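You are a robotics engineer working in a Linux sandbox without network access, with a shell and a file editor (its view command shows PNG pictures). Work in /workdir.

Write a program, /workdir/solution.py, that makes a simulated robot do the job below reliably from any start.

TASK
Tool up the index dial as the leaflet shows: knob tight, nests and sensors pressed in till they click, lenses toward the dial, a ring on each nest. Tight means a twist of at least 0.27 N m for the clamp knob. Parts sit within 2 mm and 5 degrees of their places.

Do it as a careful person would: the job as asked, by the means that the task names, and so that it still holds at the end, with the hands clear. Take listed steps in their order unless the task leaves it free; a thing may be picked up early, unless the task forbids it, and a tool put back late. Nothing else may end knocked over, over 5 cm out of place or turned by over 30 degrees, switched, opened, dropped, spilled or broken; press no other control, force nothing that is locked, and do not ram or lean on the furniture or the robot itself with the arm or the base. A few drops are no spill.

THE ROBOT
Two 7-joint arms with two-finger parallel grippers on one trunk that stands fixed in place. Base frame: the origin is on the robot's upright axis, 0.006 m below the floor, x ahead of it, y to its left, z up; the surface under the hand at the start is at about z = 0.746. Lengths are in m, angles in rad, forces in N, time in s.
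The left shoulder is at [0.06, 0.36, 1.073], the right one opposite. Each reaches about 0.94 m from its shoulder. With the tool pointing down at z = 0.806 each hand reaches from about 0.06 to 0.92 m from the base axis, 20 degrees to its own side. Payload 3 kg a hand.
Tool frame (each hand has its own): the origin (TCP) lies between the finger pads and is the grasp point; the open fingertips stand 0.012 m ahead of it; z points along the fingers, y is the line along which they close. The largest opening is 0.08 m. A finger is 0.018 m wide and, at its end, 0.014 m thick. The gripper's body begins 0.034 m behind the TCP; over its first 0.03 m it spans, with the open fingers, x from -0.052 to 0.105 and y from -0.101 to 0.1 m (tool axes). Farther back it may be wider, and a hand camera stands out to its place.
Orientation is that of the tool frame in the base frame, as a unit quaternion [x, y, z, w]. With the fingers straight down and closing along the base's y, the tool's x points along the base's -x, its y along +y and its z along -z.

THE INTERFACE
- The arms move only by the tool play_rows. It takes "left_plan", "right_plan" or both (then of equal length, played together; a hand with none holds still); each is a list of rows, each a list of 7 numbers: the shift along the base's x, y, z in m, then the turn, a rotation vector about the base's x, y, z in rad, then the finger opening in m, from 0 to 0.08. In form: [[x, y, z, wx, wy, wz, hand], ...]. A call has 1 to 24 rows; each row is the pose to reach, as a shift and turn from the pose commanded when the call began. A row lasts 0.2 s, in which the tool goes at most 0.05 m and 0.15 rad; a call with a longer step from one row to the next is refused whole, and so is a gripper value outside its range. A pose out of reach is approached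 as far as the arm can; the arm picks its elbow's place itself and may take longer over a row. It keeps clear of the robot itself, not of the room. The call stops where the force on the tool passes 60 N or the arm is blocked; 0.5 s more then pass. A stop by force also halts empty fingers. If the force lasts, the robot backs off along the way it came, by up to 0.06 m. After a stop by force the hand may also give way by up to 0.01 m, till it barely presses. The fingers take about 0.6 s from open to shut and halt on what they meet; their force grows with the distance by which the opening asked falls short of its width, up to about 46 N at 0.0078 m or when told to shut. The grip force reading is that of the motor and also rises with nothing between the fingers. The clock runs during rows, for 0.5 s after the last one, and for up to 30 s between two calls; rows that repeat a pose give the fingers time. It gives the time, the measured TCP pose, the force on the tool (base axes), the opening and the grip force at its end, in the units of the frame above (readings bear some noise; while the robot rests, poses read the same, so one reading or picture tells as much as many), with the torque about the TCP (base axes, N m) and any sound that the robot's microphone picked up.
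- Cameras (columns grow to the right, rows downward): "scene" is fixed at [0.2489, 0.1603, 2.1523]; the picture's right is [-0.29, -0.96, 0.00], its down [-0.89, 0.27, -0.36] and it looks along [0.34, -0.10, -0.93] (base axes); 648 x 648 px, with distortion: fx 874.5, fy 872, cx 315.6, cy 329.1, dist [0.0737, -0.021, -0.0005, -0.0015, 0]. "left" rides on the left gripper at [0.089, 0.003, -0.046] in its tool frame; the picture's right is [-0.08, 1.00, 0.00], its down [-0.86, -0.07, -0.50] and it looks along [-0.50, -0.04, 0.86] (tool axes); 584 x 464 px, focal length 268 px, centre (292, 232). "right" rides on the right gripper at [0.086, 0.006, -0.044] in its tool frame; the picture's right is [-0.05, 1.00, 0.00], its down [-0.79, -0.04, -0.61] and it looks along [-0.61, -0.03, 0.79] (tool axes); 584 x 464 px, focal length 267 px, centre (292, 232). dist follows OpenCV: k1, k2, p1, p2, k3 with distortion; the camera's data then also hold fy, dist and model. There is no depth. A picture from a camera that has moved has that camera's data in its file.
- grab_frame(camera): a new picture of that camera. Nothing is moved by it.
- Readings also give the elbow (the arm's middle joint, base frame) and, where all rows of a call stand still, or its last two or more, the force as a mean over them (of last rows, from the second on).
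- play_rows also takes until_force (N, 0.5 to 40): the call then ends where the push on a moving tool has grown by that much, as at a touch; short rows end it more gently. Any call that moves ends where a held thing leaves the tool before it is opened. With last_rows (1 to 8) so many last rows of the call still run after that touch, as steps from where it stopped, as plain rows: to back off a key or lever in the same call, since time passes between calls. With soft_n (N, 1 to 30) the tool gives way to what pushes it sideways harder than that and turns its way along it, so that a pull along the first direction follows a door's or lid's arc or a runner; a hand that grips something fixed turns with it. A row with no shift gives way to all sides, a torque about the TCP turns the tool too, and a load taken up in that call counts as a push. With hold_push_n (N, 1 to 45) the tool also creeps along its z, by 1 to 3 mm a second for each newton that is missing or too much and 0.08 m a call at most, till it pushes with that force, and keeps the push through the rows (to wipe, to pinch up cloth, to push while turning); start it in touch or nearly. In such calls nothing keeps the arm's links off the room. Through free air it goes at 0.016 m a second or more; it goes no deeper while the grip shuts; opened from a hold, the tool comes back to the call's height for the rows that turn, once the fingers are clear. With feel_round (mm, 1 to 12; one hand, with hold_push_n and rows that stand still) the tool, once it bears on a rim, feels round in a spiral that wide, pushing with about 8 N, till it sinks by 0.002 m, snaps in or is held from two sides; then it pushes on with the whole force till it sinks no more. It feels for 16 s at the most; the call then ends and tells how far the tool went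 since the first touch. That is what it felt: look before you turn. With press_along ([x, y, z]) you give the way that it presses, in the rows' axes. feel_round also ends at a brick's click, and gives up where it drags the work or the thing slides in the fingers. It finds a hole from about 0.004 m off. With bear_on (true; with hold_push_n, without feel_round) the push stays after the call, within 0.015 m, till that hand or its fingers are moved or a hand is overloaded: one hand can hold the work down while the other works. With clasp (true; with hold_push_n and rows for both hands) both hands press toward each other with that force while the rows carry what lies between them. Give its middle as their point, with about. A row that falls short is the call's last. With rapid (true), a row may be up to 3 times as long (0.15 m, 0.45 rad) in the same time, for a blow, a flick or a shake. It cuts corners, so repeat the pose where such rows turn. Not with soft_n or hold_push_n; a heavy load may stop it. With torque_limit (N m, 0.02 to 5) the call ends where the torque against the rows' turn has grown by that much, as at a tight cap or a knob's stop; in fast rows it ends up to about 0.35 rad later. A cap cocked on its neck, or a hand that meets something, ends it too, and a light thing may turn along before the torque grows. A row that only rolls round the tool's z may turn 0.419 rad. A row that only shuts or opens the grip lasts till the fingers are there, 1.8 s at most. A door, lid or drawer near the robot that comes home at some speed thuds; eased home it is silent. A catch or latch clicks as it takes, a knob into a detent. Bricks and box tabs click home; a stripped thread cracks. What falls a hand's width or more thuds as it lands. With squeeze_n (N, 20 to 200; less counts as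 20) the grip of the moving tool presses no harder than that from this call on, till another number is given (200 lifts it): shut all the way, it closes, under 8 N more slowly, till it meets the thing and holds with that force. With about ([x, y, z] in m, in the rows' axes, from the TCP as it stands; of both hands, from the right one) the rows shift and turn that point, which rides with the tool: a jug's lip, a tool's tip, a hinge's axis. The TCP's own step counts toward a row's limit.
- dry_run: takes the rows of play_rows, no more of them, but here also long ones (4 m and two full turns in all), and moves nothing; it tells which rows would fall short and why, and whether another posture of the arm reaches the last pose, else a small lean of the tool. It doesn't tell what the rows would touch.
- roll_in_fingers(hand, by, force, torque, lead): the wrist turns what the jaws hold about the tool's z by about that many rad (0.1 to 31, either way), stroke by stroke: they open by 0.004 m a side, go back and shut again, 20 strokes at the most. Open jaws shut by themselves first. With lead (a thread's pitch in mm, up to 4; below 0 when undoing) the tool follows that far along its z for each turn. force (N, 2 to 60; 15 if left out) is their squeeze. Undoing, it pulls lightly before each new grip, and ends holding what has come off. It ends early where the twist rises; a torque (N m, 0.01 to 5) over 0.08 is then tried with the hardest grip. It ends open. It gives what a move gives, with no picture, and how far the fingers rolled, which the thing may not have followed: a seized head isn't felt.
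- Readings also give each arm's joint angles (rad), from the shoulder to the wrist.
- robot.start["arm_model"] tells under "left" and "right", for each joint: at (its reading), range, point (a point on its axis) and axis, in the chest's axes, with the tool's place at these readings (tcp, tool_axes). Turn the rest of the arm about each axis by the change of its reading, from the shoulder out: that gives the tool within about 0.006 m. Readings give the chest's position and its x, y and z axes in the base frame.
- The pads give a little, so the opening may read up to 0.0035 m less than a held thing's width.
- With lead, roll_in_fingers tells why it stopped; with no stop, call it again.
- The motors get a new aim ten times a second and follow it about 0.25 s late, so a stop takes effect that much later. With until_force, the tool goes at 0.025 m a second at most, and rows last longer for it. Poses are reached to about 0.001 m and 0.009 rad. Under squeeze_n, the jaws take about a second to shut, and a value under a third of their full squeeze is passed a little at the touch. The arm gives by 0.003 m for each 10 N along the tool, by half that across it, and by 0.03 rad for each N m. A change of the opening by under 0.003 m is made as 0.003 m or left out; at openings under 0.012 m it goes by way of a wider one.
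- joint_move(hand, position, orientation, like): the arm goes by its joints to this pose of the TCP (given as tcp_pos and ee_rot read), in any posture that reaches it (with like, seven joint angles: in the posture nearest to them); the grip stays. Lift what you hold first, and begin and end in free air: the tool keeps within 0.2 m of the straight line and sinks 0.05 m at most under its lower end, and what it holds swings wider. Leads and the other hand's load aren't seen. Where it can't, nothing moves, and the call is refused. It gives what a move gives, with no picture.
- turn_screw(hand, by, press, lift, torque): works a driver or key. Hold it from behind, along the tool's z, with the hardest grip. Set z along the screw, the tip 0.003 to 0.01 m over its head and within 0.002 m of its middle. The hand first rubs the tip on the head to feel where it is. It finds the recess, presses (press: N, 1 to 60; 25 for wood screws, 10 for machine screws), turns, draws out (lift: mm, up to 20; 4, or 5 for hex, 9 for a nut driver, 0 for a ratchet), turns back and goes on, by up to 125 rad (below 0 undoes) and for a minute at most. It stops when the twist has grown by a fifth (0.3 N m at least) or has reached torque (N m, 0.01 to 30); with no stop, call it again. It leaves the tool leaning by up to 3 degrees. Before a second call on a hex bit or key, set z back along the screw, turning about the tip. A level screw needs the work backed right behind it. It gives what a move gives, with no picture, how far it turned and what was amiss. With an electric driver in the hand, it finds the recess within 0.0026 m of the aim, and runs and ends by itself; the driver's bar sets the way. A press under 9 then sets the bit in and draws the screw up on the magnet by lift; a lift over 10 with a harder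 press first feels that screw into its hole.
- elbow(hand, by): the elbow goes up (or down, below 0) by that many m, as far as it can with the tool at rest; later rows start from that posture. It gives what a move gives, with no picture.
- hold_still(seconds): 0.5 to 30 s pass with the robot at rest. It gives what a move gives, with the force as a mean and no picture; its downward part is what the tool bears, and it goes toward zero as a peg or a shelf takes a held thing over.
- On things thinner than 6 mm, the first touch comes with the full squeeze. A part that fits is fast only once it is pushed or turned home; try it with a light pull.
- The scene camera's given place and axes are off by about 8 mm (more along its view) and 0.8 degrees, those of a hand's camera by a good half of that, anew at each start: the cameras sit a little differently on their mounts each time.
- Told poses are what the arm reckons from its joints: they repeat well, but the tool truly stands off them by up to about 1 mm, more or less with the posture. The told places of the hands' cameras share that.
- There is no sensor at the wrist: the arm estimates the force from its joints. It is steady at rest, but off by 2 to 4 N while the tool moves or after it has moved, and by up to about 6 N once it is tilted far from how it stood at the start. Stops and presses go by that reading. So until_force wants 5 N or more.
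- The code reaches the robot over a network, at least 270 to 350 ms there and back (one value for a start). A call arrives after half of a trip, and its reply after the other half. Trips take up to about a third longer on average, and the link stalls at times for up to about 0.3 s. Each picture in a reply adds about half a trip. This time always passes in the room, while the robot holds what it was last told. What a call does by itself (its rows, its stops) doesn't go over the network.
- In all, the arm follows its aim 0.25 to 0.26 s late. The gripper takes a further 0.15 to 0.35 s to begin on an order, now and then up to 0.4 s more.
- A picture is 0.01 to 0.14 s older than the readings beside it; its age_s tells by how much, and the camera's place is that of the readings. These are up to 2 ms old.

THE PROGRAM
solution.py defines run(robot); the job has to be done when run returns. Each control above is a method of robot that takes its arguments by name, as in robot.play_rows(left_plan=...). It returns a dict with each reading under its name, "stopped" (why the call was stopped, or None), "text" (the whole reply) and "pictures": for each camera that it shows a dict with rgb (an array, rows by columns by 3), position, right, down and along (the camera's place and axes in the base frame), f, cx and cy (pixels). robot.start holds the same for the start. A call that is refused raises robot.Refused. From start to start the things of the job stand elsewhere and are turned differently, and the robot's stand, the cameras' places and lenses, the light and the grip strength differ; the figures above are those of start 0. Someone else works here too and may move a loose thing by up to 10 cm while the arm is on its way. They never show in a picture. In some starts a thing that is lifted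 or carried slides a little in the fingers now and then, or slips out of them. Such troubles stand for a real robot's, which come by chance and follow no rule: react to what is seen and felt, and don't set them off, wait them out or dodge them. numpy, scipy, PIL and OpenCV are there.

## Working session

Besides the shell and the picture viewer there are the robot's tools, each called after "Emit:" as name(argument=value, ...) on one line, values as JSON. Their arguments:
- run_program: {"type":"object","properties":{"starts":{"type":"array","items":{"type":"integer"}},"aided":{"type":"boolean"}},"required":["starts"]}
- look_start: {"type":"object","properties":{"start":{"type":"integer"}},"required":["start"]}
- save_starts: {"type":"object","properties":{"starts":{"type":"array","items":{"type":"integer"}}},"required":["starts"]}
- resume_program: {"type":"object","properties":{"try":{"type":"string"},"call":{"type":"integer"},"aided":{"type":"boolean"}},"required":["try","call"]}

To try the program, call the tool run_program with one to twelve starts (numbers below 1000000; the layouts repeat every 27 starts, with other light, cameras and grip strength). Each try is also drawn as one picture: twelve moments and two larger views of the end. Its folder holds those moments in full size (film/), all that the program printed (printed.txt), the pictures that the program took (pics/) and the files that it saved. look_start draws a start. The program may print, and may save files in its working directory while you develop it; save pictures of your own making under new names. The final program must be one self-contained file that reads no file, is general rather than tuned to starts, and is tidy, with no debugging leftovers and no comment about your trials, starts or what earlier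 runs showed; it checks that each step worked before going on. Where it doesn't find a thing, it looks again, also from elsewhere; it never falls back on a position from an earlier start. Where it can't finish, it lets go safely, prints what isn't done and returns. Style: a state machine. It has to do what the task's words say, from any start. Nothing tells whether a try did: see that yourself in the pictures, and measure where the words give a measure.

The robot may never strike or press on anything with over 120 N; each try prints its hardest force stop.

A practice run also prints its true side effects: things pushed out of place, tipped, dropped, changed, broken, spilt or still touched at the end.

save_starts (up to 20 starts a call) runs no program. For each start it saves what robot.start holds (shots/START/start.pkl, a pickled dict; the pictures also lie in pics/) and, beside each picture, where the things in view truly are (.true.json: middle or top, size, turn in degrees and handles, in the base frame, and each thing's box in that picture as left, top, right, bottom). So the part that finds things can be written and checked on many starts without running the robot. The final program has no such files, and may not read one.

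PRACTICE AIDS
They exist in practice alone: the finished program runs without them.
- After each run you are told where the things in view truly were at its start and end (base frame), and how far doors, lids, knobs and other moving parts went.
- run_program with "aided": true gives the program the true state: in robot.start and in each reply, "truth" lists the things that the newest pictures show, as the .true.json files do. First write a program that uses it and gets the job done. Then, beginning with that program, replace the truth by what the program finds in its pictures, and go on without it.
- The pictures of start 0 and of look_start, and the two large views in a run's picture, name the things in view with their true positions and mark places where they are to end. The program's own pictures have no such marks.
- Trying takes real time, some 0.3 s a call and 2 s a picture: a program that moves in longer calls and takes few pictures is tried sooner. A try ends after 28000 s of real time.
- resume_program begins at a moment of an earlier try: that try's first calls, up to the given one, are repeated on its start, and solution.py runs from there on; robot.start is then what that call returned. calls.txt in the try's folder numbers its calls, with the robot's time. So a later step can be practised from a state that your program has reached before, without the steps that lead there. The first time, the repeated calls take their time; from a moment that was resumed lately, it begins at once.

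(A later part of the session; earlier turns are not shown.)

```bash
cd /workdir && cat src/p7_planning.py
```

```text
# ---------------------------------------------------------------------------
# Planning: how to hold a part, and by what way to bring it to its place
# ---------------------------------------------------------------------------

CLUMP = 0.025
HOVER = 0.055
FOREARM_MARGIN = 0.01
MOST_PICK_LEAN = 62
SKEWS = np.array([6 * MM, 2 * MM, 5 * MM, 18 * DEG, 14 * DEG, 22 * DEG])
NO_WAY = np.inf, None


def cheapest(bounds, work_out, best=NO_WAY, patience=500):
    """The cheapest (cost, result) that work_out gives for an index; bounds are the least costs."""
    for index in np.argsort(bounds)[:patience]:
        if bounds[index] > best[0] - 0.15 or np.isinf(bounds[index]):
            break
        extra, result = work_out(index)
        if bounds[index] + extra < best[0]:
            best = bounds[index] + extra, result
    return best


def descend(judge, choice):
    """Tries small changes to numbers between -1 and 1, and gives the cheapest (cost, result)."""
    best, chance = judge(choice), np.random.default_rng(0)
    for stride in np.geomspace(0.6, 0.04, 180):
        trial = np.clip(choice + stride * chance.normal(size=len(choice)), -1, 1)
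        outcome = judge(trial)
        if outcome[0] < best[0]:
            best, choice = outcome, trial
    return best


@dataclass(eq=False)
class Grip:
    """A pose of the tool in a part's frame, and the part's width between the pads."""
    kind: Kind
    pose: np.ndarray
    width: float
    cost: float = 0

    def fouls(self):
        """Whether the part would meet the hand elsewhere than at the pads."""
        points = carry(inv(self.pose), self.kind.shape.points)
        wider = points[abs(points[:, 1]) > self.width / 2 + MM]
        return (fingers_shape(self.width).distance(wider).min(initial=1) < MM
                or (abs(points[points[:, 2] < -0.032, 0]) < 0.024).any())


@functools.lru_cache(None)
def grips_of(kind):
    return [Grip(kind, pose_of(Z * hold.height * MM) @ side @ turn_by(Y, lean * DEG) @ FINGERS_DOWN
                 @ pose_of(-Z * depth * MM), hold.width * MM, hold.cost + cost)
            for hold in kind.holds for side in hold.sides for lean in range(-165, 181, 15)
            for depth, cost in ((3, 0), (6, 0.1), (9, 0.5))]


@dataclass
class Access:
    """How the hand gets to a pose and away from it: with what opening, and by which side."""
    pose: np.ndarray
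    opening: float
    side: np.ndarray

    def back(self, distance=HOVER):
        return shifted(self.pose, self.side * distance)


@dataclass
class Way:
    """An arm picks a part, unless it holds it already, and brings it to a pose for the next step."""
    arm: Arm
    grip: Grip
    pick: Access
    step: str
    goal: np.ndarray
    end: Access = None
    next_grip: Grip = None
    take: Access = None

    def is_tight(self):
        return self.pick.opening < self.grip.width + 15 * MM


class Room:
    """Things and the table as obstacles."""

    def __init__(self, things, height=-np.inf):
        self.things, self.height, self.known = things, height, {}
        self.points = np.concatenate([thing.points for thing in things])
        cells = np.floor(self.points / CLUMP)
        _, firsts, self.clumps = np.unique(cells @ [1, 1e3, 1e6], True, True)
        self.middles = (cells[firsts] + 0.5) * CLUMP

    def clearance(self, shape, pose, enough):
        """How far a shape stays from the things, up to what is enough."""
        back = inv(pose)
        middles = carry(back, self.middles)
        near = norm(middles - shape.middle, axis=1) < shape.radius + enough + CLUMP
        near[near] = shape.distance(middles[near]) < enough + 0.87 * CLUMP
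        return shape.distance(carry(back, self.points[near[self.clumps]])).min(initial=enough)

    def headroom(self, shape, pose):
        return (shape.corners @ pose[2, :3]).min() + pose[2, 3] - self.height

    def crowding(self, shape, pose, least, enough):
        """The cost of a shape's being near things; infinite where it may touch them."""
        key = shape, least, (pose.round(4) + 0.0).tobytes()
            gap = self.clearance(shape, pose, enough) if self.headroom(shape, pose) > least else -1
            self.known[key] = 2 * (1 - gap / enough) ** 2 if gap > least else np.inf

    def sweep(self, shape, pose, side, least, enough, first=0):
        """The worst crowding as a shape moves out from a pose; the margins are in mm."""
        worst = 0
        for distance in np.linspace(first, HOVER, 5):
            out = shifted(pose, side * distance)
            worst = max(worst, self.crowding(shape, out, least * MM, enough * MM))
            if np.isinf(worst):
                break
        return worst

    def access(self, pose, width, sides, part=None, rooms=(20, 11, 5)):
        """The best way for the hand to reach round a part of a width and to get out, with its cost."""
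        def work_out(index):
            room, side = options[index]
            opening = min(width + room * MM, OPEN)
            sweeps = [(fingers_shape(opening), pose, side, 0.8, 5), (BODY, pose, side, 2, 14),
                      (fingers_shape(width), pose, side, 0.3, 0.4)]
            if part:
                sweeps.append((part.shape, part.pose, side, -1, 1, max(25, part.kind.entry) * MM))
            total = 0
            for sweep in sweeps:
                if total < np.inf:
                    total += self.sweep(*sweep)
            return total, Access(pose, opening, side)

        options = list(itertools.product(rooms, sides))
        costs = np.add.outer(0.3 * np.arange(len(rooms)) ** 2, 0.7 * np.arange(len(sides)))
        return cheapest(costs.ravel(), work_out)

    def forearm_crowding(self, arm, tool):
        return self.crowding(FOREARM_SHAPE, arm.forearm_at(tool), FOREARM_MARGIN, 0.03)

    def reach(self, arm, pose, *more, **options):
        """Like access, for the hand together with its forearm."""
        extra = self.forearm_crowding(arm, pose)
        cost, access = self.access(pose, *more, **options) if extra < np.inf else NO_WAY
        return cost + extra, access

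    def route(self, arm, goal):
        """The corners of the lowest clear way from where an arm is to a goal."""
        shapes = [(thing.shape, inv(arm.pose) @ thing.pose) for thing in arm.things(with_load=True)]
        ends = arm.aim, goal

        def gap(pose, enough):
            placed = [(shape, pose @ place) for shape, place in shapes]
            placed.append((FOREARM_SHAPE, shifted(arm.forearm_at(pose), -Z * FOREARM_MARGIN)))
            return min(min(self.clearance(*pair, enough), self.headroom(*pair)) for pair in placed)

        def is_clear(pose):
            away = min(norm((pose - end)[:2, 3]) + 0.1 * norm(turn_between(pose, end)) for end in ends)
            needed = min(0.018, at_ends + 0.2 * away)
            return gap(pose, needed) >= needed

        at_ends = min(gap(end, 3 * MM) for end in ends) - MM
        for pull, lift in itertools.product((0, 0.2, 0.4), np.arange(0, 0.34, 0.02)):
            tops = [shifted(end, Z * max(0, self.height + 0.05 + lift - end[2, 3])) for end in ends]
            pulled = [shifted(top, (arm.parking - top)[:3, 3] * pull) for top in tops]
            corners = tops[0], *pulled, tops[1], goal
            poses = arm.path(*corners, pace=0.015)
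            if np.isfinite(arm.strain(poses, 0.2)).all() and all(map(is_clear, poses)):
                return corners
        raise OutOfReach(f'there is no clear way for the {arm.name} arm')

    def viewpoint(self, arm, other, spot, distance, views):
        """The cost and tool pose for a look at a spot, from another side than these views."""
        def work_out(index):
            hidden = 1 - in_sight(eyes[index, :3, 3], cloud, self.things).mean()
            hand = sum(self.crowding(thing.shape, tools[index], 0.012, 0.025) for thing in arm.things())
            return 4 * hidden + hand + self.forearm_crowding(arm, tools[index]), tools[index]

        cloud = spot + np.r_[np.eye(3), -np.eye(3)[:2]] * 0.012
        yaws, pitches, ranges = np.array(list(itertools.product(
            np.arange(0, 360, 20) * DEG, np.arange(25, 71 if other.load else 56, 15) * DEG, (1, 1.25, 1.6)))).T
        eyes = np.array([eye_pose(spot, yaw, pitch) @ pose_of(-Z * distance * factor)
                         for yaw, pitch, factor in zip(yaws, pitches, ranges)])
        tools = eyes @ inv(arm.camera.mount)
        alike = sum(ramp(eyes[:, :3, 2] @ unit(spot - view.eye), 0.3, 1) ** 2 for view in views)
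        outlying = ramp(abs(eyes[:, 1, 3]), 0.55, 0.95)
        costs = arm.strain(tools, 2) + 2 * ranges + 3 * alike + 0.3 * pitches + 4 * outlying
        costs[arm.side * ((tools - other.pose) @ WRIST)[:, 1] < 0.2] = np.inf
        return cheapest(costs, work_out)

    def pressing(self, arm, point):
        """The cost and access for pressing down on a point with the shut fingers."""
        leans = np.repeat([0, -15, 15, -30, 30], 24) * DEG
        tools = np.array([shifted(spin @ turn_by(Y, lean) @ FINGERS_DOWN, point)
                          @ pose_of([0.007 * np.sign(lean), 0, -FINGERTIPS])
                          for spin, lean in zip(itertools.cycle(spins(15)), leans)])
        return cheapest(effort(arm, tools, 45, 4),
                        lambda index: self.reach(arm, tools[index], 0, [Z], rooms=(0,)))

    def tightness(self, arm, tool, opening, *more_margins):
        """How little an arm has to spare at a tool pose; below 0 where it has something."""
        fingers, forearm = fingers_shape(opening), arm.forearm_at(tool)
        margins = np.array([
            self.clearance(fingers, tool, 0.01) / 2, self.headroom(fingers, tool) / 1.2,
            self.clearance(BODY, tool, 0.02) / 4, self.headroom(BODY, tool) / 4,
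            (self.clearance(FOREARM_SHAPE, forearm, 0.03) - FOREARM_MARGIN) / 3,
            arm.reserves(tool).min() * 1.5 * MM, *more_margins]) / MM
        return np.log(np.exp(-2 * np.maximum(margins, -20)).sum()) + arm.distrust(tool)


@functools.lru_cache(None)
def hand_as_room(width):
    """A hand that holds a part of a width and then lets go of it, in the tool's frame."""
    shapes = BODY, fingers_shape(width), fingers_shape(width + 11 * MM)
    return Room([Thing(Kind('hand', shape), np.eye(4)) for shape in shapes])


def effort(arm, tools, most_lean, weight=1.0):
    """The cost of tool poses by the arm's strain and their lean from straight down."""
    lean = np.arccos(np.clip(-tools[..., 2, 2], -1, 1)) / DEG
    costs = np.where(lean < most_lean, weight * (lean / 45) ** 2, np.inf)
    costs[lean < most_lean] += arm.strain(tools[lean < most_lean])
    return costs


def poses_of(grips):
    return np.reshape([grip.pose for grip in grips], (-1, 4, 4))


class Planner:
    """Finds ways for one part."""

    def __init__(self, arms, bench, part, home, more_things=()):
        self.arms, self.bench, self.part, self.kind = arms, bench, part, part.kind
        self.homes = home @ self.kind.fits
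        self.room = Room(bench.others(part) + list(more_things), bench.height)
        self.grips = list(grips_of(self.kind))
        self.starts = {arm: self.first_grips(arm) for arm in arms}

    def first_grips(self, arm):
        """The grips within an arm's reach as the part is now, and their least costs."""
        if any(other.load is self.part for other in self.arms):
            grips = [Grip(self.kind, inv(arm.load_pose), arm.gap + PAD_GIVE)] if arm.load else []
            return grips, np.zeros(len(grips))
        grips = self.grips
        tools = self.part.pose @ poses_of(grips)
        costs = effort(arm, tools, MOST_PICK_LEAN, 0.8) + [grip.cost for grip in grips]
        return list(itertools.compress(grips, costs < np.inf)), costs[costs < np.inf]

    def skewed(self, arm, grip, skew):
        """How tight a grip is when it is set a little askew, and that grip."""
        points = self.kind.shape.points
        pose = grip.pose @ pose_of(*np.reshape(skew * SKEWS, (2, 3)))
        square, (x, y, z) = carry(inv(grip.pose), points)[:, 1], carry(inv(pose), points).T
        held = (abs(x) < 6.5 * MM) & (abs(abs(square) - grip.width / 2) < MM)
        if self.kind.is_round:
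            held &= abs(square) > 0.97 * norm(points[:, :2], axis=1)
        bite = min(PAD_END - z[held & (square * side > 0)].min(initial=1) for side in (1, -1))
        width = 2 * abs(y[(abs(x) < 9 * MM) & (abs(z) < FINGERTIPS)]).max(initial=0)
        wider = np.c_[x, y, z][abs(square) > grip.width / 2 + MM]
        cost = 0.15 * skew @ skew + self.room.tightness(
            arm, self.part.pose @ pose, width + 5 * MM,
            fingers_shape(grip.width).distance(wider).min(initial=1) / 1.5,
            (bite - 2 * MM) / 2.5, (1.4 * grip.width - width) / 3)
        return cost, Grip(self.kind, pose, width, 2 + max(cost, -3) / 2)

    def try_skewed_grips(self):
        """For a part in a tight spot: adds grips a little askew that keep as clear as can be."""
        square = np.zeros(6)
        for arm in self.arms:
            grips = self.starts[arm][0]
            judges = [functools.partial(self.skewed, arm, grip)
                      for grip in grips[::1 + 6 * (len(grips) > 700)]]
            judges.sort(key=lambda judge: judge(square)[0])
            found = [descend(judge, square) for judge in judges[:8] + judges[8:40:4]]
            self.grips += [grip for cost, grip in found if cost < 0.5]
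            self.starts[arm] = self.first_grips(arm)

    def pick(self, arm, grip):
        if arm.load:
            return 0, None
        if grip.fouls:
            return NO_WAY
        tool = self.part.pose @ grip.pose
        sides = [Z]
        if tool[2, 2] > -0.995:
            sides += [-tool[:3, 2], unit(-tool[:3, 2] * [1, 1, 0.2])]
        return self.room.reach(arm, tool, grip.width, sides, self.part)

    def pick_cost(self, limit=np.inf):
        """How hard it is to get hold of the part at all, up to a limit."""
        best = limit, None
        for arm, (grips, costs) in self.starts.items():
            best = cheapest(costs, lambda index: self.pick(arm, grips[index]), best, None)
        return best[0]

    def endings(self, arm, grips, goals, most_lean):
        """For each grip, the least cost of setting the part down at one of the goals.

        Also gives the function that works out a grip's extra cost, its goal and its access.
        """
        tools = goals @ poses_of(grips)[:, None]
        costs = effort(arm, tools, most_lean, 1.6)

        @functools.lru_cache(None)
        def work_out(index):
            def reach(goal):
                cost, end = self.room.reach(arm, tools[index, goal], grips[index].width, [Z],
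                                            rooms=(11, 6))
                return cost, (goals[goal], end)
            return cheapest(costs[index] - costs[index].min(), reach)

        return costs.min(1, initial=np.inf), work_out

    def carry_to(self, arm, goals, most_lean, step, toll, best):
        """The cheaper of the best way so far and an arm's bringing the part to one of the goals."""
        def work_out(index):
            first, pick = self.pick(arm, grips[index])
            last, ending = end(index) if first < np.inf else NO_WAY
            return first + last, ending and Way(arm, grips[index], pick, step, *ending)

        grips, costs = self.starts[arm]
        least, end = self.endings(arm, grips, goals, most_lean)
        return cheapest(costs + least + toll, work_out, best, None)

    def hand_over(self, giver, taker, best):
        """The cheaper of the best way so far and one arm's passing the part to the other."""
        gives, give_costs = self.starts[giver]
        takes = grips_of(self.kind)
        least, end = self.endings(taker, takes, self.homes, self.kind.most_lean)
        usable = np.flatnonzero(least < np.inf)
        first, second = poses_of(gives)[:, None], poses_of(takes)[usable]
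        angles = np.arccos(np.clip(dot(first[..., :3, 2], second[:, :3, 2]), -1, 1)) / DEG
        apart = norm((first @ [0, 0, 0.004, 1]) - (second @ [0, 0, 0.004, 1]), axis=-1)
        crossed = abs(dot(first[..., :3, 1], second[:, :3, 1])) < 0.5
        pairs = np.argwhere((angles > 100) & (angles < 155) & (crossed | (apart > 0.018)))
        bounds = (give_costs[:, None] + (least + [grip.cost for grip in takes])[usable])[tuple(pairs.T)]
        pick_at = functools.lru_cache(None)(lambda index: self.pick(giver, gives[index]))

        def work_out(index):
            give, take = gives[pairs[index, 0]], takes[usable[pairs[index, 1]]]
            steps = (lambda: NO_WAY if take.fouls else pick_at(pairs[index, 0]),
                     lambda: end(usable[pairs[index, 1]]),
                     lambda: self.hands_meet(give, take),
                     lambda: self.meeting_place(giver, give, taker, take))
            total, results = 0, []
            for step in steps:
                cost, result = step()
                total, results = total + cost, results + [result]
                if np.isinf(total):
                    return NO_WAY
            pick, _, opening, goal = results
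            leave, come = goal @ give.pose, goal @ take.pose
            return total, Way(giver, give, pick, 'hand_over', goal,
                              Access(leave, give.width + 11 * MM, -leave[:3, 2]),
                              take, Access(come, opening, -come[:3, 2]))

        return cheapest(bounds + 2.5, work_out, best, 20000)

    @staticmethod
    def hands_meet(give, take):
        """The cost of both hands' holding the part, and the opening with which the taker comes."""
        room, pose = hand_as_room(give.width), inv(give.pose) @ take.pose
        coming, access = room.access(pose, take.width, [-pose[:3, 2]], rooms=(16, 10))
        leaving, _ = room.access(pose, take.width, [Z], rooms=(0,)) if access else NO_WAY
        return coming + leaving, access and access.opening

    def meetings(self):
        """Poses over the table at which the hands may meet, and their costs."""
        cells = CELLS[::20, ::25][self.bench.inland[::20, ::25] > 0.06]
        inland = self.bench.inland[::20, ::25][self.bench.inland[::20, ::25] > 0.06]
        turns = [pose_of(turn=np.array(turn) * DEG)
                 for turn in itertools.product((-20, 0, 20), (-25, 0, 25), (-50, -25, 0, 25, 50))]
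        places = [(cell + Z * (self.bench.height + height), 4 * height - 0.4 + ramp(depth, 0.16, 0))
                  for cell, depth in zip(cells, inland) if abs(cell[1]) < 0.35 and cell[0] < 0.75
                  for height in (0.1, 0.14, 0.19, 0.25)]
        return (np.array([shifted(turn, place) for place, _ in places for turn in turns]),
                np.repeat([cost for _, cost in places], len(turns)))

    def meeting_place(self, giver, give, taker, take):
        """The part's pose while both hands hold it; the cost counts only where it is high."""
        def work_out(index):
            return sum(self.room.sweep(thing.shape, tool, -tool[:3, 2], 12, 25)
                       + self.room.forearm_crowding(arm, shifted(tool, -Z * 0.02))
                       for arm, tool in ((giver, goals[index] @ give.pose),
                                         (taker, goals[index] @ take.pose))
                       for thing in arm.things()), goals[index]

        up = -unit(give.pose[:3, 2] + take.pose[:3, 2])
        left = unit(take.pose[:3, 2] - give.pose[:3, 2]) * giver.side
        frame = frame_of(self.kind.shape.middle, np.cross(left, up), left)
        meetings, costs = self.meetings
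        goals = meetings @ inv(frame)
        costs = costs + effort(giver, goals @ give.pose, 95, 0.2) + effort(taker, goals @ take.pose, 95, 0.2)
        cost, goal = cheapest(costs, work_out)
        return max(0, cost - 3), goal

    def resting_places(self, arm, ghosts, lies):
        """Poses in these attitudes, on free spots of the table, at which an arm may leave the part."""
        follower = min(self.arms, key=lambda arm: norm(self.homes[0, :3, 3] - arm.shoulder))
        if not self.kind.stands:
            follower, = (other for other in self.arms if other is not follower)
        things = self.bench.things + ghosts
        tall = [thing for thing in things if thing.points[:, 2].max() > self.bench.height + 0.05
                and thing is not self.part]
        free, roomy = (cv2.distanceTransform(np.uint8(1 - footprints(some)), cv2.DIST_L2, 3) * CELL
                       - self.kind.shape.radius for some in (things, tall))
        inland = self.bench.inland - self.kind.shape.radius
        costs = np.where((free > 0.012) & (roomy > 0.04) & (inland > 0.02), 0, np.inf)
        costs += 2 * ramp(free, 0.035, 0) + 2 * ramp(roomy, 0.1, 0) + ramp(inland, 0.08, 0)
        spots, costs = CELLS[::5, ::5].reshape(-1, 3) + Z * self.bench.height, costs[::5, ::5].ravel()
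        for user in (arm, follower):
            costs += 40 * ramp(norm((spots - user.shoulder)[:, :2], axis=1), 0.66, 1.06) ** 2
        costs += norm(spots - self.part.middle, axis=1) + norm(spots - self.homes[0, :3, 3], axis=1)
        chosen = []
        while len(chosen) < 2 and costs.min() < np.inf:
            chosen.append(spots[costs.argmin()])
            costs[norm(spots - chosen[-1], axis=1) < 0.05] = np.inf
        return np.reshape([shifted(lie, spot - carry(lie, self.kind.shape.middle) * [1, 1, 0]
                                   - Z * carry(lie, self.kind.shape.corners)[:, 2].min())
                           for spot in chosen for lie in lies], (-1, 4, 4))

    def way_aside(self, ghosts, toll=0, best=NO_WAY, lies=None):
        """The best way to set the part down where it is easy to get at, with its cost."""
        for arm in self.arms:
            if best[0] > toll and self.starts[arm][0]:
                goals = self.resting_places(arm, ghosts, lies or self.kind.rests)
                best = self.carry_to(arm, goals, MOST_PICK_LEAN, 'put_down', toll, best)
        return best

    def fingertip_on_top(self, arm):
        """The least tight pose of an open hand with one fingertip on the part, with its cost."""
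        def judge(choice):
            lean, spin, finger, place = choice[:2], choice[2], np.sign(choice[3]), choice[4:]
            tool = pose_of(turn=[*lean * 1.2, 0]) @ turn_by(Z, spin * np.pi) @ FINGERS_DOWN
            tip = np.sign(tool[2, :2]) * [7 * MM, 5 * MM] + [0, finger * (OPEN / 2 + 7 * MM)]
            spot = top[norm(top[:, :2] - place * self.kind.shape.radius, axis=1).argmin()]
            tool = shifted(tool @ pose_of([*tip, -FINGERTIPS]), middle + 0.65 * spot)
            tightness = max(self.room.tightness(arm, tool, OPEN), -3)
            return tightness + 40 * norm(spot) + 0.5 * lean @ lean, tool

        points = self.part.points
        top = points[points[:, 2] > points[:, 2].max() - MM]
        top, middle = top - top.mean(0), top.mean(0)
        choices = sorted(np.random.default_rng(0).uniform(-1, 1, (4000, 6)),
                         key=lambda choice: judge(choice)[0])
        return min((descend(judge, choice) for choice in choices[:30]), key=lambda pair: pair[0])

    def way_dragged(self):
        """The best way to drag the part to where it can be gripped, with its cost."""
        def work_out(index):
            arm, tool, stroke = options[index]
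            for shift in np.linspace(stroke, 0, 8, endpoint=False):
                if (self.room.clearance(self.kind.shape, shifted(self.part.pose, shift), MM) < 0
                        or self.room.tightness(arm, shifted(tool, shift), OPEN) > -0.5):
                    return NO_WAY
            there = copy.copy(self)
            there.part = self.part.at(shifted(self.part.pose, stroke))
            there.starts = {other: there.first_grips(other) for other in self.arms}
            return there.pick_cost(), Way(arm, None, Access(tool, OPEN, Z), 'drag', there.part.pose)

        touches = {arm: self.fingertip_on_top(arm) for arm in self.arms}
        strokes = [length * heading(angle * DEG)
                   for length in (0.04, 0.08, 0.12, 0.16) for angle in range(0, 360, 10)]
        options = [(arm, tool, stroke) for arm, (_, tool) in touches.items()
                   if self.room.tightness(arm, tool, OPEN) < -0.5
                   for stroke in strokes if self.bench.is_inland(self.part.middle + stroke)]
        return cheapest([touches[arm][0] + 8 * norm(stroke) for arm, _, stroke in options], work_out)

    def way_home(self, ghosts, best=NO_WAY):
        """The best way to the part's seat, with its cost: straight, by both hands or by the table."""
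        for arm in self.arms:
            best = self.carry_to(arm, self.homes, self.kind.most_lean, 'insert', 0, best)
        best = self.way_aside(ghosts, 3.5 if self.kind.stands else 7, best)
        good_enough = 8 if self.kind.stands and tilt_of(self.part.pose) < 1 else 4
        for giver, taker in (self.arms, self.arms[::-1]):
            if best[0] > good_enough:
                best = self.hand_over(giver, taker, best)
        return best
```

```bash
cd /workdir && cat src/p8_job.py
```

```text
# ---------------------------------------------------------------------------
# The job
# ---------------------------------------------------------------------------

# Camera places for a look over the table: x, y toward the arm's own side, z, yaw and pitch.
SURVEY = [(0.58, 0.10, 1.15, 70, 15), (0.60, 0.15, 1.12, 0, 30), (0.33, 0.12, 1.13, 0, 20),
          (0.40, 0.25, 1.10, -30, 55), (0.33, 0.42, 1.13, -20, 20), (0.58, 0.50, 1.12, -90, 25)]
# The outskirts of where parts may lie, in the indexer's frame.
OUTSKIRTS = np.array([(x, y, 0.02) for y in (0.48, -0.48) for x in (-0.15, 0.22)])
MOST_TROUBLES, MOST_PLANS = 10, 40  # for one seat
PRESS, STUCK = 50, 35  # in N: the push that takes any part home, the pull that frees none
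IN_PLACE = {PLATE: 'line_up', KNOB: 'tighten'}  # the states that turn a part in its seat


@dataclass(eq=False)
class Seat:
    """Where a part belongs: a place (mm) in the frame of the part that bears it."""
    kind: Kind
    base: 'Seat' = None
    place: tuple = ()
    part: Thing = None

    @property
    def pose(self):
        frame = self.base.part.pose if self.base.part else self.base.pose
        return frame @ pose_of(np.array(self.place) * MM)

    def pose_for(self, part):
        """The seat's pose, the way round that is nearest to a part's."""
        return min(self.pose @ self.kind.fits, key=lambda pose: norm(pose - part.pose))

    def has_begun(self, part):
        """Whether a part stands in the seat, if only part of the way."""
        height = np.clip((part.pose - self.pose)[2, 3], 0, (self.kind.entry - self.kind.lead_in) * MM)
        return part.kind is self.kind and is_near(part, shifted(self.pose_for(part), Z * height), 4, 8)


def leaflet_steps(indexer):
    plate = Seat(PLATE, indexer, (0, 0, FLANGE))
    return [plate, *(Seat(DOWEL, plate, (*hole, -10)) for hole in DOWEL_HOLES),
            Seat(WASHER, plate, (0, 0, 26)), Seat(KNOB, plate, (0, 0, 35.3)),
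            *(Seat(SENSOR, indexer, (*post, 57.5)) for post in POSTS),
            *(Seat(NEST, plate, (*hole, 0)) for hole in NEST_HOLES),
            *(Seat(RING, plate, (*hole, 24.3)) for hole in NEST_HOLES)]


def offset(part, pose):
    """How far (mm) and by what angle (degrees) a part is off a pose."""
    turn = turn_between(pose, part.pose)
    if part.kind.is_round or part.kind is KNOB:
        turn = swing(pose[:3, 2], part.pose[:3, 2])
    return norm(part.middle - part.at(pose).middle) / MM, norm(turn) / DEG


def is_near(part, pose, distance, angle):
    return np.all(np.less(offset(part, pose), (distance, angle)))


class Job:
    """The state machine. Each state is a method that returns the next state."""

    def __init__(self, robot):
        self.robot = robot
        self.arms = [Arm(robot, 'left'), Arm(robot, 'right')]
        self.other = dict(zip(self.arms, self.arms[::-1]))
        self.middle = np.mean([arm.pose[1, 3] for arm in self.arms])
        self.indexer = Seat(INDEXER)
        self.seats = leaflet_steps(self.indexer)
        self.bench = self.part = self.way = None
        self.surveys = self.troubles = self.plans = self.resumptions = 0
        self.studied, self.last_states = [], collections.deque(maxlen=3)

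    def run(self):
        state = self.survey
        while state:
            self.last_states.append(state)
            try:
                state = state()
            except (Trouble, self.robot.Refused) as trouble:
                print(f'Trouble in "{state.__name__}": {trouble}')
                self.troubles += 1
                state = self.recover if self.troubles < MOST_TROUBLES else self.finish

    # -- What the states share --

    @property
    def seat(self):
        return next((seat for seat in self.seats if not seat.part), None)

    def mounted(self):
        return [seat.part for seat in [self.indexer, *self.seats] if seat.part]

    def ghosts(self):
        """The parts that are still to come, in their places."""
        return [Thing(seat.kind, seat.pose) for seat in self.seats if not seat.part]

    def planner(self, part, *more_things):
        home = next(seat.pose for seat in self.seats if seat.kind is part.kind and not seat.part)
        return Planner(self.arms, self.bench, part, home, more_things)

    def room(self, arm, *but):
        things = self.bench.others(arm.load, *but) + self.other[arm].things()
        return Room(things, self.bench.height)

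    def move(self, arm, goal):
        """Takes an arm round the obstacles; the goal counts as failed till it is reached."""
        if norm(goal - arm.aim) > 1e-3:
            arm.raise_elbow()
            arm.failed.append(goal)
            arm.go(*(self.room(arm).route(arm, goal) if self.indexer.part else [goal]))
            arm.failed.pop()

    def park(self, arm):
        if norm((arm.parking - arm.aim)[:3, 3]) > 0.01:
            self.move(arm, arm.parking)

    def look_from(self, arm, tool):
        """A view from a tool pose, or from as near to it as the arm gets."""
        with contextlib.suppress(OutOfReach):
            self.move(arm, tool)
        return arm.look()

    def look_round(self, spot, distance, count, target=None, views=()):
        """Adds views of a spot from different sides, taken with the hands that are free."""
        views = list(views)
        free = [arm for arm in self.arms if not arm.load]
        for _ in range(count):
            options = []
            for arm in free:
                other = copy.copy(self.other[arm])
                other.pose = other.pose if other.load else other.parking
                room = Room(self.bench.others(target) + other.things(), self.bench.height)
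                cost, tool = room.viewpoint(arm, other, spot, distance, views)
                options += [(cost + norm((tool - arm.aim)[:3, 3]), arm, tool)] if cost < np.inf else []
            if options:
                _, arm, tool = min(options, key=lambda option: option[0])
                if self.other[arm] in free:
                    self.park(self.other[arm])
                views.append(self.look_from(arm, tool))
        return views

    def restock_round(self, spot, distance):
        far = [thing for thing in self.bench.things if norm(thing.middle - spot) > 0.17]
        self.bench.take_stock(self.look_round(spot, distance, 4), STOCK, self.mounted() + far)

    def confirm_part(self, arm):
        """Fits the loose part in a hand's view; it has to be about where it was."""
        part, view = self.part, arm.look()
        others, seen = self.bench.others(part), part.at(part.pose)
        if view.shows(part.points[::10], others).mean() > 0.4:
            share = fit_pose(seen, [view], others, (2, 2, 0.7, 0.5, 0.5, 3))
            faces, _ = colour_match(seen, [view], others)
            if share < 0.3 - 0.1 * faces or not is_near(seen, part.pose, 5, 10):
                raise Trouble(f'the {part.kind.name} is not where it was')
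            part.pose = seen.pose

    def refit_load(self, arm, views):
        """Finds how the part sits in a hand, also if it has slid or turned there."""
        part = arm.load
        others = self.bench.others(part) + (arm.things() if len(views) > 1 else [])
        closing = arm.pose[:3, 1]
        faces = [part.pose[:3, :3] @ side[:3, 1] for hold in part.kind.holds for side in hold.sides]
        squared = pose_of(turn=swing(max(faces, key=closing.dot), closing) @ arm.pose[:3, :3])
        guesses = [part.at(shifted(arm.pose @ turn_by(Y, angle * DEG) @ squared @ arm.load_pose, -Z * drop))
                   for angle in (0, -15, 15, -30, 30) for drop in (0, 5 * MM)] + [part.at(part.pose)]
        best = 1.15 * fit_pose(part, views, others, (1.2, 0.6, 0.8, 0.7, 1, 0.7), frame=arm.pose) + 0.03
        for guess in guesses:
            share = fit_pose(guess, views, others, (4, 1.5, 4, 5, 10, 5), (6, 4, 3, 2, 1.2), frame=arm.pose)
            if share > best:
                best, part.pose = share, guess.pose
        arm.load_pose = inv(arm.pose) @ part.pose

    def sits_as_planned(self):
        return is_near(self.part, self.way.arm.pose @ inv(self.way.grip.pose), 3, 6)

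    def may_have_slid(self, arm, view):
        """Whether a hand's own view casts doubt on a load that the other hand hasn't just seen."""
        if self.last_states[0] == self.look_at_load:
            return False
        before = arm.load_pose
        self.refit_load(arm, [view])
        if self.sits_as_planned():
            return False
        arm.load_pose, arm.load.pose = before, arm.pose @ before
        return True

    def base_shift(self, seat, views):
        """The small move that takes a seat from where it is known to be to where the views show it."""
        base = seat.base.part
        seen = base.at(base.pose)
        hands = [thing for arm in self.arms if arm.load and len(views) > 1 for thing in arm.things()]
        fit_pose(seen, views, self.bench.others(base) + hands, (1, 1, 1, 0, 0, 0.5), (3, 2, 1.2))
        return seen.pose @ inv(base.pose)

    def is_seated(self, seat, part, views):
        """Whether the views show a part in its seat, rather than above it or not at all."""
        home = self.base_shift(seat, views) @ seat.pose_for(part)
        others = self.bench.others(part)
        lifts, turns = (0, 4, 8), spins(18, 72) if part.kind is KNOB else attitudes()
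        trials = [part.at(shifted(home @ turn, Z * lift * MM)) for lift in lifts for turn in turns]
        shares = np.array([fit_pose(trial, views, others, (0.7, 0.7, 1, 2, 2, 2)) for trial in trials])
        seen = trials[np.argmax(shares * np.repeat((1, 0.9, 0.9), len(turns)))]
        tell_twins_apart(seen, views, others)
        faces, _ = colour_match(seen, views, others)
        return shares.max() > 0.35 - 0.15 * faces and faces > 0.15 and is_near(seen, home, 2, 5)

    def parts_in_the_way(self, loose):
        """The loose parts that have to be moved before the next seat is filled."""
        ghost, *later = self.ghosts()
        yield from (part for part in loose if part.kind is not PLATE
                    and min(ghost.distance(part.points - Z * z).min() for z in (0, 0.02)) < 2 * MM)
        if ghost.kind is PLATE:
            plates = [part for part in loose if part.kind is PLATE]
            small = [part for part in loose if part.kind is not PLATE]
            for part in sorted(small, key=lambda part: -norm(part.middle - ghost.middle)):
                if any(norm((part.points - plate.middle)[:, :2], axis=1).min() < 0.097 for plate in plates):
                    yield part
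                elif min(norm((part.middle - other.middle)[:2]) for other in later) < 0.12:
                    then = self.planner(part, ghost, *later).pick_cost(2)
                    if then >= 2 or then > self.planner(part).pick_cost(2) + 0.8:
                        yield part

    def plan_aside(self, part):
        """Plans to put a part on the table: if need be with a skewed grip, or any way up."""
        planner, ghosts = self.planner(part), self.ghosts()
        best = planner.way_aside(ghosts)
        holder = next((arm for arm in self.arms if arm.load), None)
        if best[0] > 2.5 and not holder:
            planner.try_skewed_grips()
            return planner.way_aside(ghosts)
        if best[0] > 9 and holder:
            hanging = FINGERS_DOWN @ put_at(holder.load_pose, 0)
            lies = [turn @ hanging for turn in attitudes((0, -25, 25, -50, 50), ALL_ROUND)]
            return planner.way_aside(ghosts, lies=lies)
        return best

    def plan_home(self, parts):
        best, chosen = NO_WAY, parts[0]
        for part in sorted(parts, key=lambda part: norm(part.middle - self.seat.pose[:3, 3])):
            if best[0] > 1.8:
                better = self.planner(part).way_home(self.ghosts(), best)
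                best, chosen = better, part if better[0] < best[0] else chosen
        return chosen, best if best[0] < 9 else self.plan_aside(chosen)

    # -- The states --

    def survey(self):
        """Looks over the whole table, each time from places a little different."""
        views, cameras = [], [arm.camera for arm in self.arms]
        nudge = heading(2.4 * self.surveys) * min(self.surveys, 1) * 0.04
        self.surveys += 1
        for arm in self.arms:
            self.park(self.other[arm])
            arm.set_opening(OPEN)
            for x, y, z, yaw, pitch in SURVEY:
                eye = eye_pose(nudge + [x, self.middle + y * arm.side, z], yaw * arm.side * DEG, pitch * DEG)
                views.append(self.look_from(arm, eye @ inv(arm.camera.mount)))
        if not self.indexer.part:
            calibrate(cameras, views)
            self.bench = Bench(cameras, views)
            self.bench.take_stock(views, [kind for kind in STOCK if kind.shade == METAL])
            if not {INDEXER, LEAFLET} <= {thing.kind for thing in self.bench.things}:
                raise Trouble('the indexer or the leaflet was not found')
            self.indexer.part = self.bench.things[0]
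        views += self.look_round(self.indexer.part.middle, 0.22, 4, self.indexer.part)
        for spot in carry(self.indexer.part.pose, OUTSKIRTS):
            near = [view for view in best_views(views, spot, [], 4) if norm(view.eye - spot) < 0.6]
            views += self.look_round(spot, 0.3, 3 - len(near), views=near)[len(near):]
        if not self.seats[0].part:
            calibrate(cameras, views)
            self.bench.find_table(views)
            self.bench.still_there(self.indexer.part, views)
        self.bench.take_stock(views, STOCK, self.mounted())
        for doubt in self.bench.doubts[:4]:
            if self.bench.missing(doubt.kind):
                self.restock_round(doubt.middle, 0.19)
        return self.choose if self.bench.is_complete() or self.surveys > 2 else self.survey

    def search(self):
        """Looks for the part from several sides, about where it was last."""
        if self.part in self.bench.things:
            self.bench.things.remove(self.part)
        spot = self.part.middle
        while self.bench.gaps(spot[None], self.bench.things) > 0.02:
            spot = spot - Z * 0.005
        for arm in self.arms:
            arm.set_opening(OPEN)
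        self.restock_round(spot, 0.22)
        self.part = None
        return self.choose if self.bench.is_complete() else self.survey

    def choose(self):
        """Settles which part is moved next, and how."""
        if not self.seat:
            return self.inspect
        self.plans += 1
        if self.plans > MOST_PLANS:
            return self.finish
        held = [arm.load for arm in self.arms if arm.load]
        loose = [thing for thing in self.bench.others(*self.mounted()) if thing.kind.holds]
        self.part = next(filter(self.seat.has_begun, loose), None)
        if self.part and not held and self.resumptions < 2:
            return self.resume
        parts = (held or list(itertools.islice(self.parts_in_the_way(loose), 1))
                 or [part for part in loose if part.kind is self.seat.kind])
        if not parts:
            raise Trouble(f'no {self.seat.kind.name} was found')
        if parts[0].kind is self.seat.kind:
            self.part, (_, self.way) = self.plan_home(parts)
        else:
            self.part, (_, self.way) = parts[0], self.plan_aside(parts[0])
        if not held and self.part not in self.studied and (not self.way or self.way.is_tight()):
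            return self.study
        if not held:
            return self.pick if self.way else self.drag
        if not self.way:
            raise Trouble(f'there is no place for the {self.part.kind.name}')
        return getattr(self, self.way.step)

    def study(self):
        """Takes a closer look at a part that is hard to get at."""
        self.studied.append(self.part)
        if not self.bench.still_there(self.part, self.look_round(self.part.middle, 0.17, 3, self.part)):
            raise Trouble(f'the {self.part.kind.name} is not where it was')
        return self.choose

    def resume(self):
        """Goes on with a part that stands in its seat already."""
        self.resumptions += 1
        step = IN_PLACE.get(self.part.kind)
        if not step:
            return self.press if self.part.kind.pressed else self.check
        planner, best = self.planner(self.part), NO_WAY
        for arm in self.arms:
            best = planner.carry_to(arm, self.part.pose[None], self.part.kind.most_lean, step, 0, best)
        _, self.way = best
        if self.way:
            return self.pick
        return self.check if self.part.kind is PLATE else self.choose

    def drag(self):
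        """Draws a part that can't be gripped to a better place, under one fingertip."""
        _, way = self.planner(self.part).way_dragged()
        if not way:
            raise Trouble(f'there is no way to move the {self.part.kind.name}')
        arm, stroke = way.arm, (way.goal - self.part.pose)[:3, 3]
        self.park(self.other[arm])
        arm.set_opening(OPEN)
        self.move(arm, way.pick.back(0.012))
        arm.way_out = arm.aim[:3, 3]
        if not arm.feel_to(way.pick.back(-8 * MM), pace=MM):
            raise Trouble(f'the {self.part.kind.name} was not felt')
        arm.play([shifted(arm.aim, -Z * 2.5 * MM)])
        arm.feel_to(shifted(arm.aim, stroke), 25)
        arm.way_out = arm.aim[:3, 3] + Z * 0.03
        arm.leave()
        self.part.pose = way.goal
        return self.search

    def pick(self):
        way, arm, part = self.way, self.way.arm, self.part
        self.park(self.other[arm])
        arm.set_opening(way.pick.opening)
        self.move(arm, way.pick.back())
        before = part.middle
        self.confirm_part(arm)
        way.pick.pose = shifted(way.pick.pose, part.middle - before)
        arm.go(way.pick.back())
        arm.way_out = arm.aim[:3, 3]
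        if not arm.feel_in(way.pick):
            raise Trouble(f'the hand met something on its way to the {part.kind.name}')
        self.confirm_part(arm)
        arm.grip(part, way.grip.width)
        if way.step not in IN_PLACE.values():
            if all(arm.feel_to(way.pick.back(0.02), STUCK, 4 * MM) for _ in range(2)):
                arm.let_go(way.pick.opening)
                raise Trouble(f'the {part.kind.name} is stuck')
            arm.leave()
        return getattr(self, way.step)

    def put_down(self):
        way, arm = self.way, self.way.arm
        self.park(self.other[arm])
        self.move(arm, way.end.back(0.025))
        if self.may_have_slid(arm, arm.look()):
            return self.look_at_load
        arm.go(arm.tool_for(way.goal, 8))
        arm.way_out = arm.aim[:3, 3] + Z * HOVER
        if not arm.feel_to(arm.tool_for(way.goal, -7), 6):
            raise Trouble(f'the {self.part.kind.name} did not come down on the table')
        arm.let_go(way.end.opening)
        arm.leave()
        self.part.pose = way.goal
        self.confirm_part(arm)
        return self.choose

    def hand_over(self):
        way, giver, taker = self.way, self.way.arm, self.other[self.way.arm]
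        self.park(taker)
        self.move(giver, way.end.pose)
        taker.set_opening(way.take.opening)
        self.move(taker, way.take.back())
        self.refit_load(giver, [taker.look(), giver.look()])
        if not self.sits_as_planned():
            return self.choose
        way.take.pose = self.part.pose @ way.next_grip.pose
        taker.go(way.take.back())
        taker.way_out = taker.aim[:3, 3]
        if not taker.feel_in(way.take):
            raise Trouble('the hands met before the part was reached')
        taker.grip(self.part, way.next_grip.width)
        taker.way_out, giver.way_out = None, way.end.back()[:3, 3]
        giver.let_go(way.end.opening)
        giver.leave()
        self.refit_load(taker, [taker.look(), giver.look()])
        return self.choose

    def look_at_load(self):
        """The free hand looks at how the part sits in the other one."""
        arm, = (arm for arm in self.arms if arm.load)
        self.refit_load(arm, self.look_round(self.part.middle, 0.18, 2, self.part, [arm.look()]))
        return self.choose

    def insert(self):
        way, arm, part, kind = self.way, self.way.arm, self.part, self.part.kind

        def height():
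            return (part.pose - home)[2, 3] / MM

        def is_in():
            return height() < kind.entry - kind.lead_in

        self.park(self.other[arm])
        self.move(arm, arm.tool_for(way.goal, kind.entry + 12))
        view = arm.look()
        if self.may_have_slid(arm, view):
            return self.look_at_load
        home = self.base_shift(self.seat, [view]) @ way.goal
        arm.go(arm.tool_for(home, kind.entry + 4))
        arm.way_out, arm.clicked, rest = arm.aim[:3, 3] + Z * 0.04, False, arm.force
        arm.feel_to(arm.tool_for(home, -5))
        if not is_in():
            arm.push_down(min(kind.push, 18), rest, is_in)
            if not is_in() and kind is not DOWEL:
                arm.feel_round()
            if not is_in():
                raise Trouble(f'the {kind.name} did not go in')
        arm.push_down(kind.push, rest, lambda: arm.clicked or height() < -2.5)
        self.resumptions = 0
        if kind is KNOB:
            return self.tighten
        if height() > 4.5 and not kind.pressed:
            raise Trouble(f'the {kind.name} did not go all the way down')
        arm.let_go(way.end.opening)
        arm.leave()
        return self.press if kind.pressed and not arm.clicked else self.check

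    def line_up(self):
        """Turns the plate on its spigot till its dowel holes lie over those of the flange."""
        arm, part = self.way.arm, self.part
        for _ in range(4):
            turn = turn_between(part.pose, self.seat.pose_for(part))[2]
            if abs(turn) > 0.2 * DEG:
                arm.play(arm.path(pose_of(part.middle, Z * turn) @ shifted(arm.aim, -part.middle)))
        arm.let_go(self.way.pick.opening)
        arm.leave()
        return self.check

    def tighten(self):
        arm = self.way.arm
        if not any(arm.screw_on() for _ in range(6)):
            raise Trouble('the knob did not come tight')
        arm.let_go(OPEN)
        arm.leave()
        return self.check

    def press(self):
        """Presses the part home with the shut fingers."""
        kind = self.part.kind
        top = carry(self.seat.pose, Z * kind.shape.corners[:, 2].max())
        options = {arm: self.room(arm, self.part).pressing(arm, top) for arm in self.arms}
        arm = min(self.arms, key=lambda arm: options[arm][0] + 3 * norm(arm.aim[:3, 3] - top))
        _, access = options[arm]
        if not access:
            raise Trouble(f'there is no room to press the {kind.name}')
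        self.park(self.other[arm])
        arm.set_opening(0)
        self.move(arm, access.back((kind.entry + 5) * MM))
        arm.way_out, arm.clicked, rest = access.back(0.035)[:3, 3], False, arm.force
        if not arm.feel_to(access.back(-8 * MM), pace=1.5 * MM):
            raise Trouble(f'the {kind.name} was not felt')
        arm.push_down(PRESS, rest, lambda: arm.clicked)
        if not arm.clicked and abs((arm.pose - access.pose)[2, 3]) > 3.5 * MM:
            raise Trouble(f'the {kind.name} did not go home')
        arm.leave()
        return self.check

    def check(self):
        """Looks whether the part sits right; only then does its step count as done."""
        seat, part = self.seat, self.part
        views = [arm.look() for arm in self.arms if norm(arm.aim[:3, 3] - part.middle) < 0.1]
        if part.kind is PLATE or not views or not self.is_seated(seat, part, views):
            views = self.look_round(part.middle, 0.19, 3 - len(views), part, views)
            if not self.is_seated(seat, part, views):
                self.resumptions += 1
                raise Trouble(f'the {part.kind.name} does not sit right')
        home = seat.pose_for(part)
        if part.kind is PLATE:
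            fit_pose(part, views, self.bench.others(part), (2, 2, 2, 1, 1, 3))
            turn = turn_between(home, part.pose)[2]
            part.pose = home = home @ turn_by(Z, turn)
            if abs(turn) > (0.6 + 0.3 * self.resumptions) * DEG:
                return self.resume
        seat.part, part.pose = part, home
        self.part, self.troubles, self.plans, self.resumptions = None, 0, 0, 0
        for arm in self.arms:
            arm.failed.clear()
        return self.choose

    def inspect(self):
        """Looks whether the rings, which alone lie loose, are all still on their nests."""
        views = self.look_round(self.seats[0].part.middle + Z * 0.03, 0.22, 4)
        for seat in self.seats:
            if seat.kind is RING and not self.is_seated(seat, seat.part, views):
                self.part, seat.part = seat.part, None
                raise Trouble('a ring has left its place')
        return self.finish

    def recover(self):
        """Frees the hands, and finds out what has become of the part."""
        for arm in self.arms:
            arm.rest()
            if arm.load and not arm.holds_load():
                arm.load = None
            if arm.way_out is not None:
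                arm.failed.append(arm.aim)
                if not arm.load and arm.opening == 0 and arm.gap > 2 * MM:
                    arm.let_go(arm.gap + 8 * MM)
                arm.leave()
        if any(arm.load for arm in self.arms):
            return self.look_at_load
        return self.search if self.part else self.survey

    def finish(self):
        """Sets down what a hand still holds, clears the hands and tells what isn't done."""
        for arm in self.arms:
            with contextlib.suppress(Trouble, self.robot.Refused):
                arm.leave()
                if arm.load:
                    _, self.way = self.plan_aside(arm.load)
                    if self.way:
                        self.put_down()
            with contextlib.suppress(Trouble, self.robot.Refused):
                if arm.load:
                    arm.way_out, arm.load = arm.aim[:3, 3] + Z * 0.03, None
                    arm.feel_to(shifted(arm.aim, Z * (self.bench.height - arm.aim[2, 3])))
                    arm.let_go(arm.gap + 10 * MM)
                arm.leave()
                self.park(arm)
        left = collections.Counter(seat.kind.name for seat in self.seats if not seat.part)
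        print('Not fitted: ' + ', '.join(f'{count} x {name}' for name, count in left.items())
              if left else 'The index dial is tooled up.')


def run(robot):
    Job(robot).run()
```

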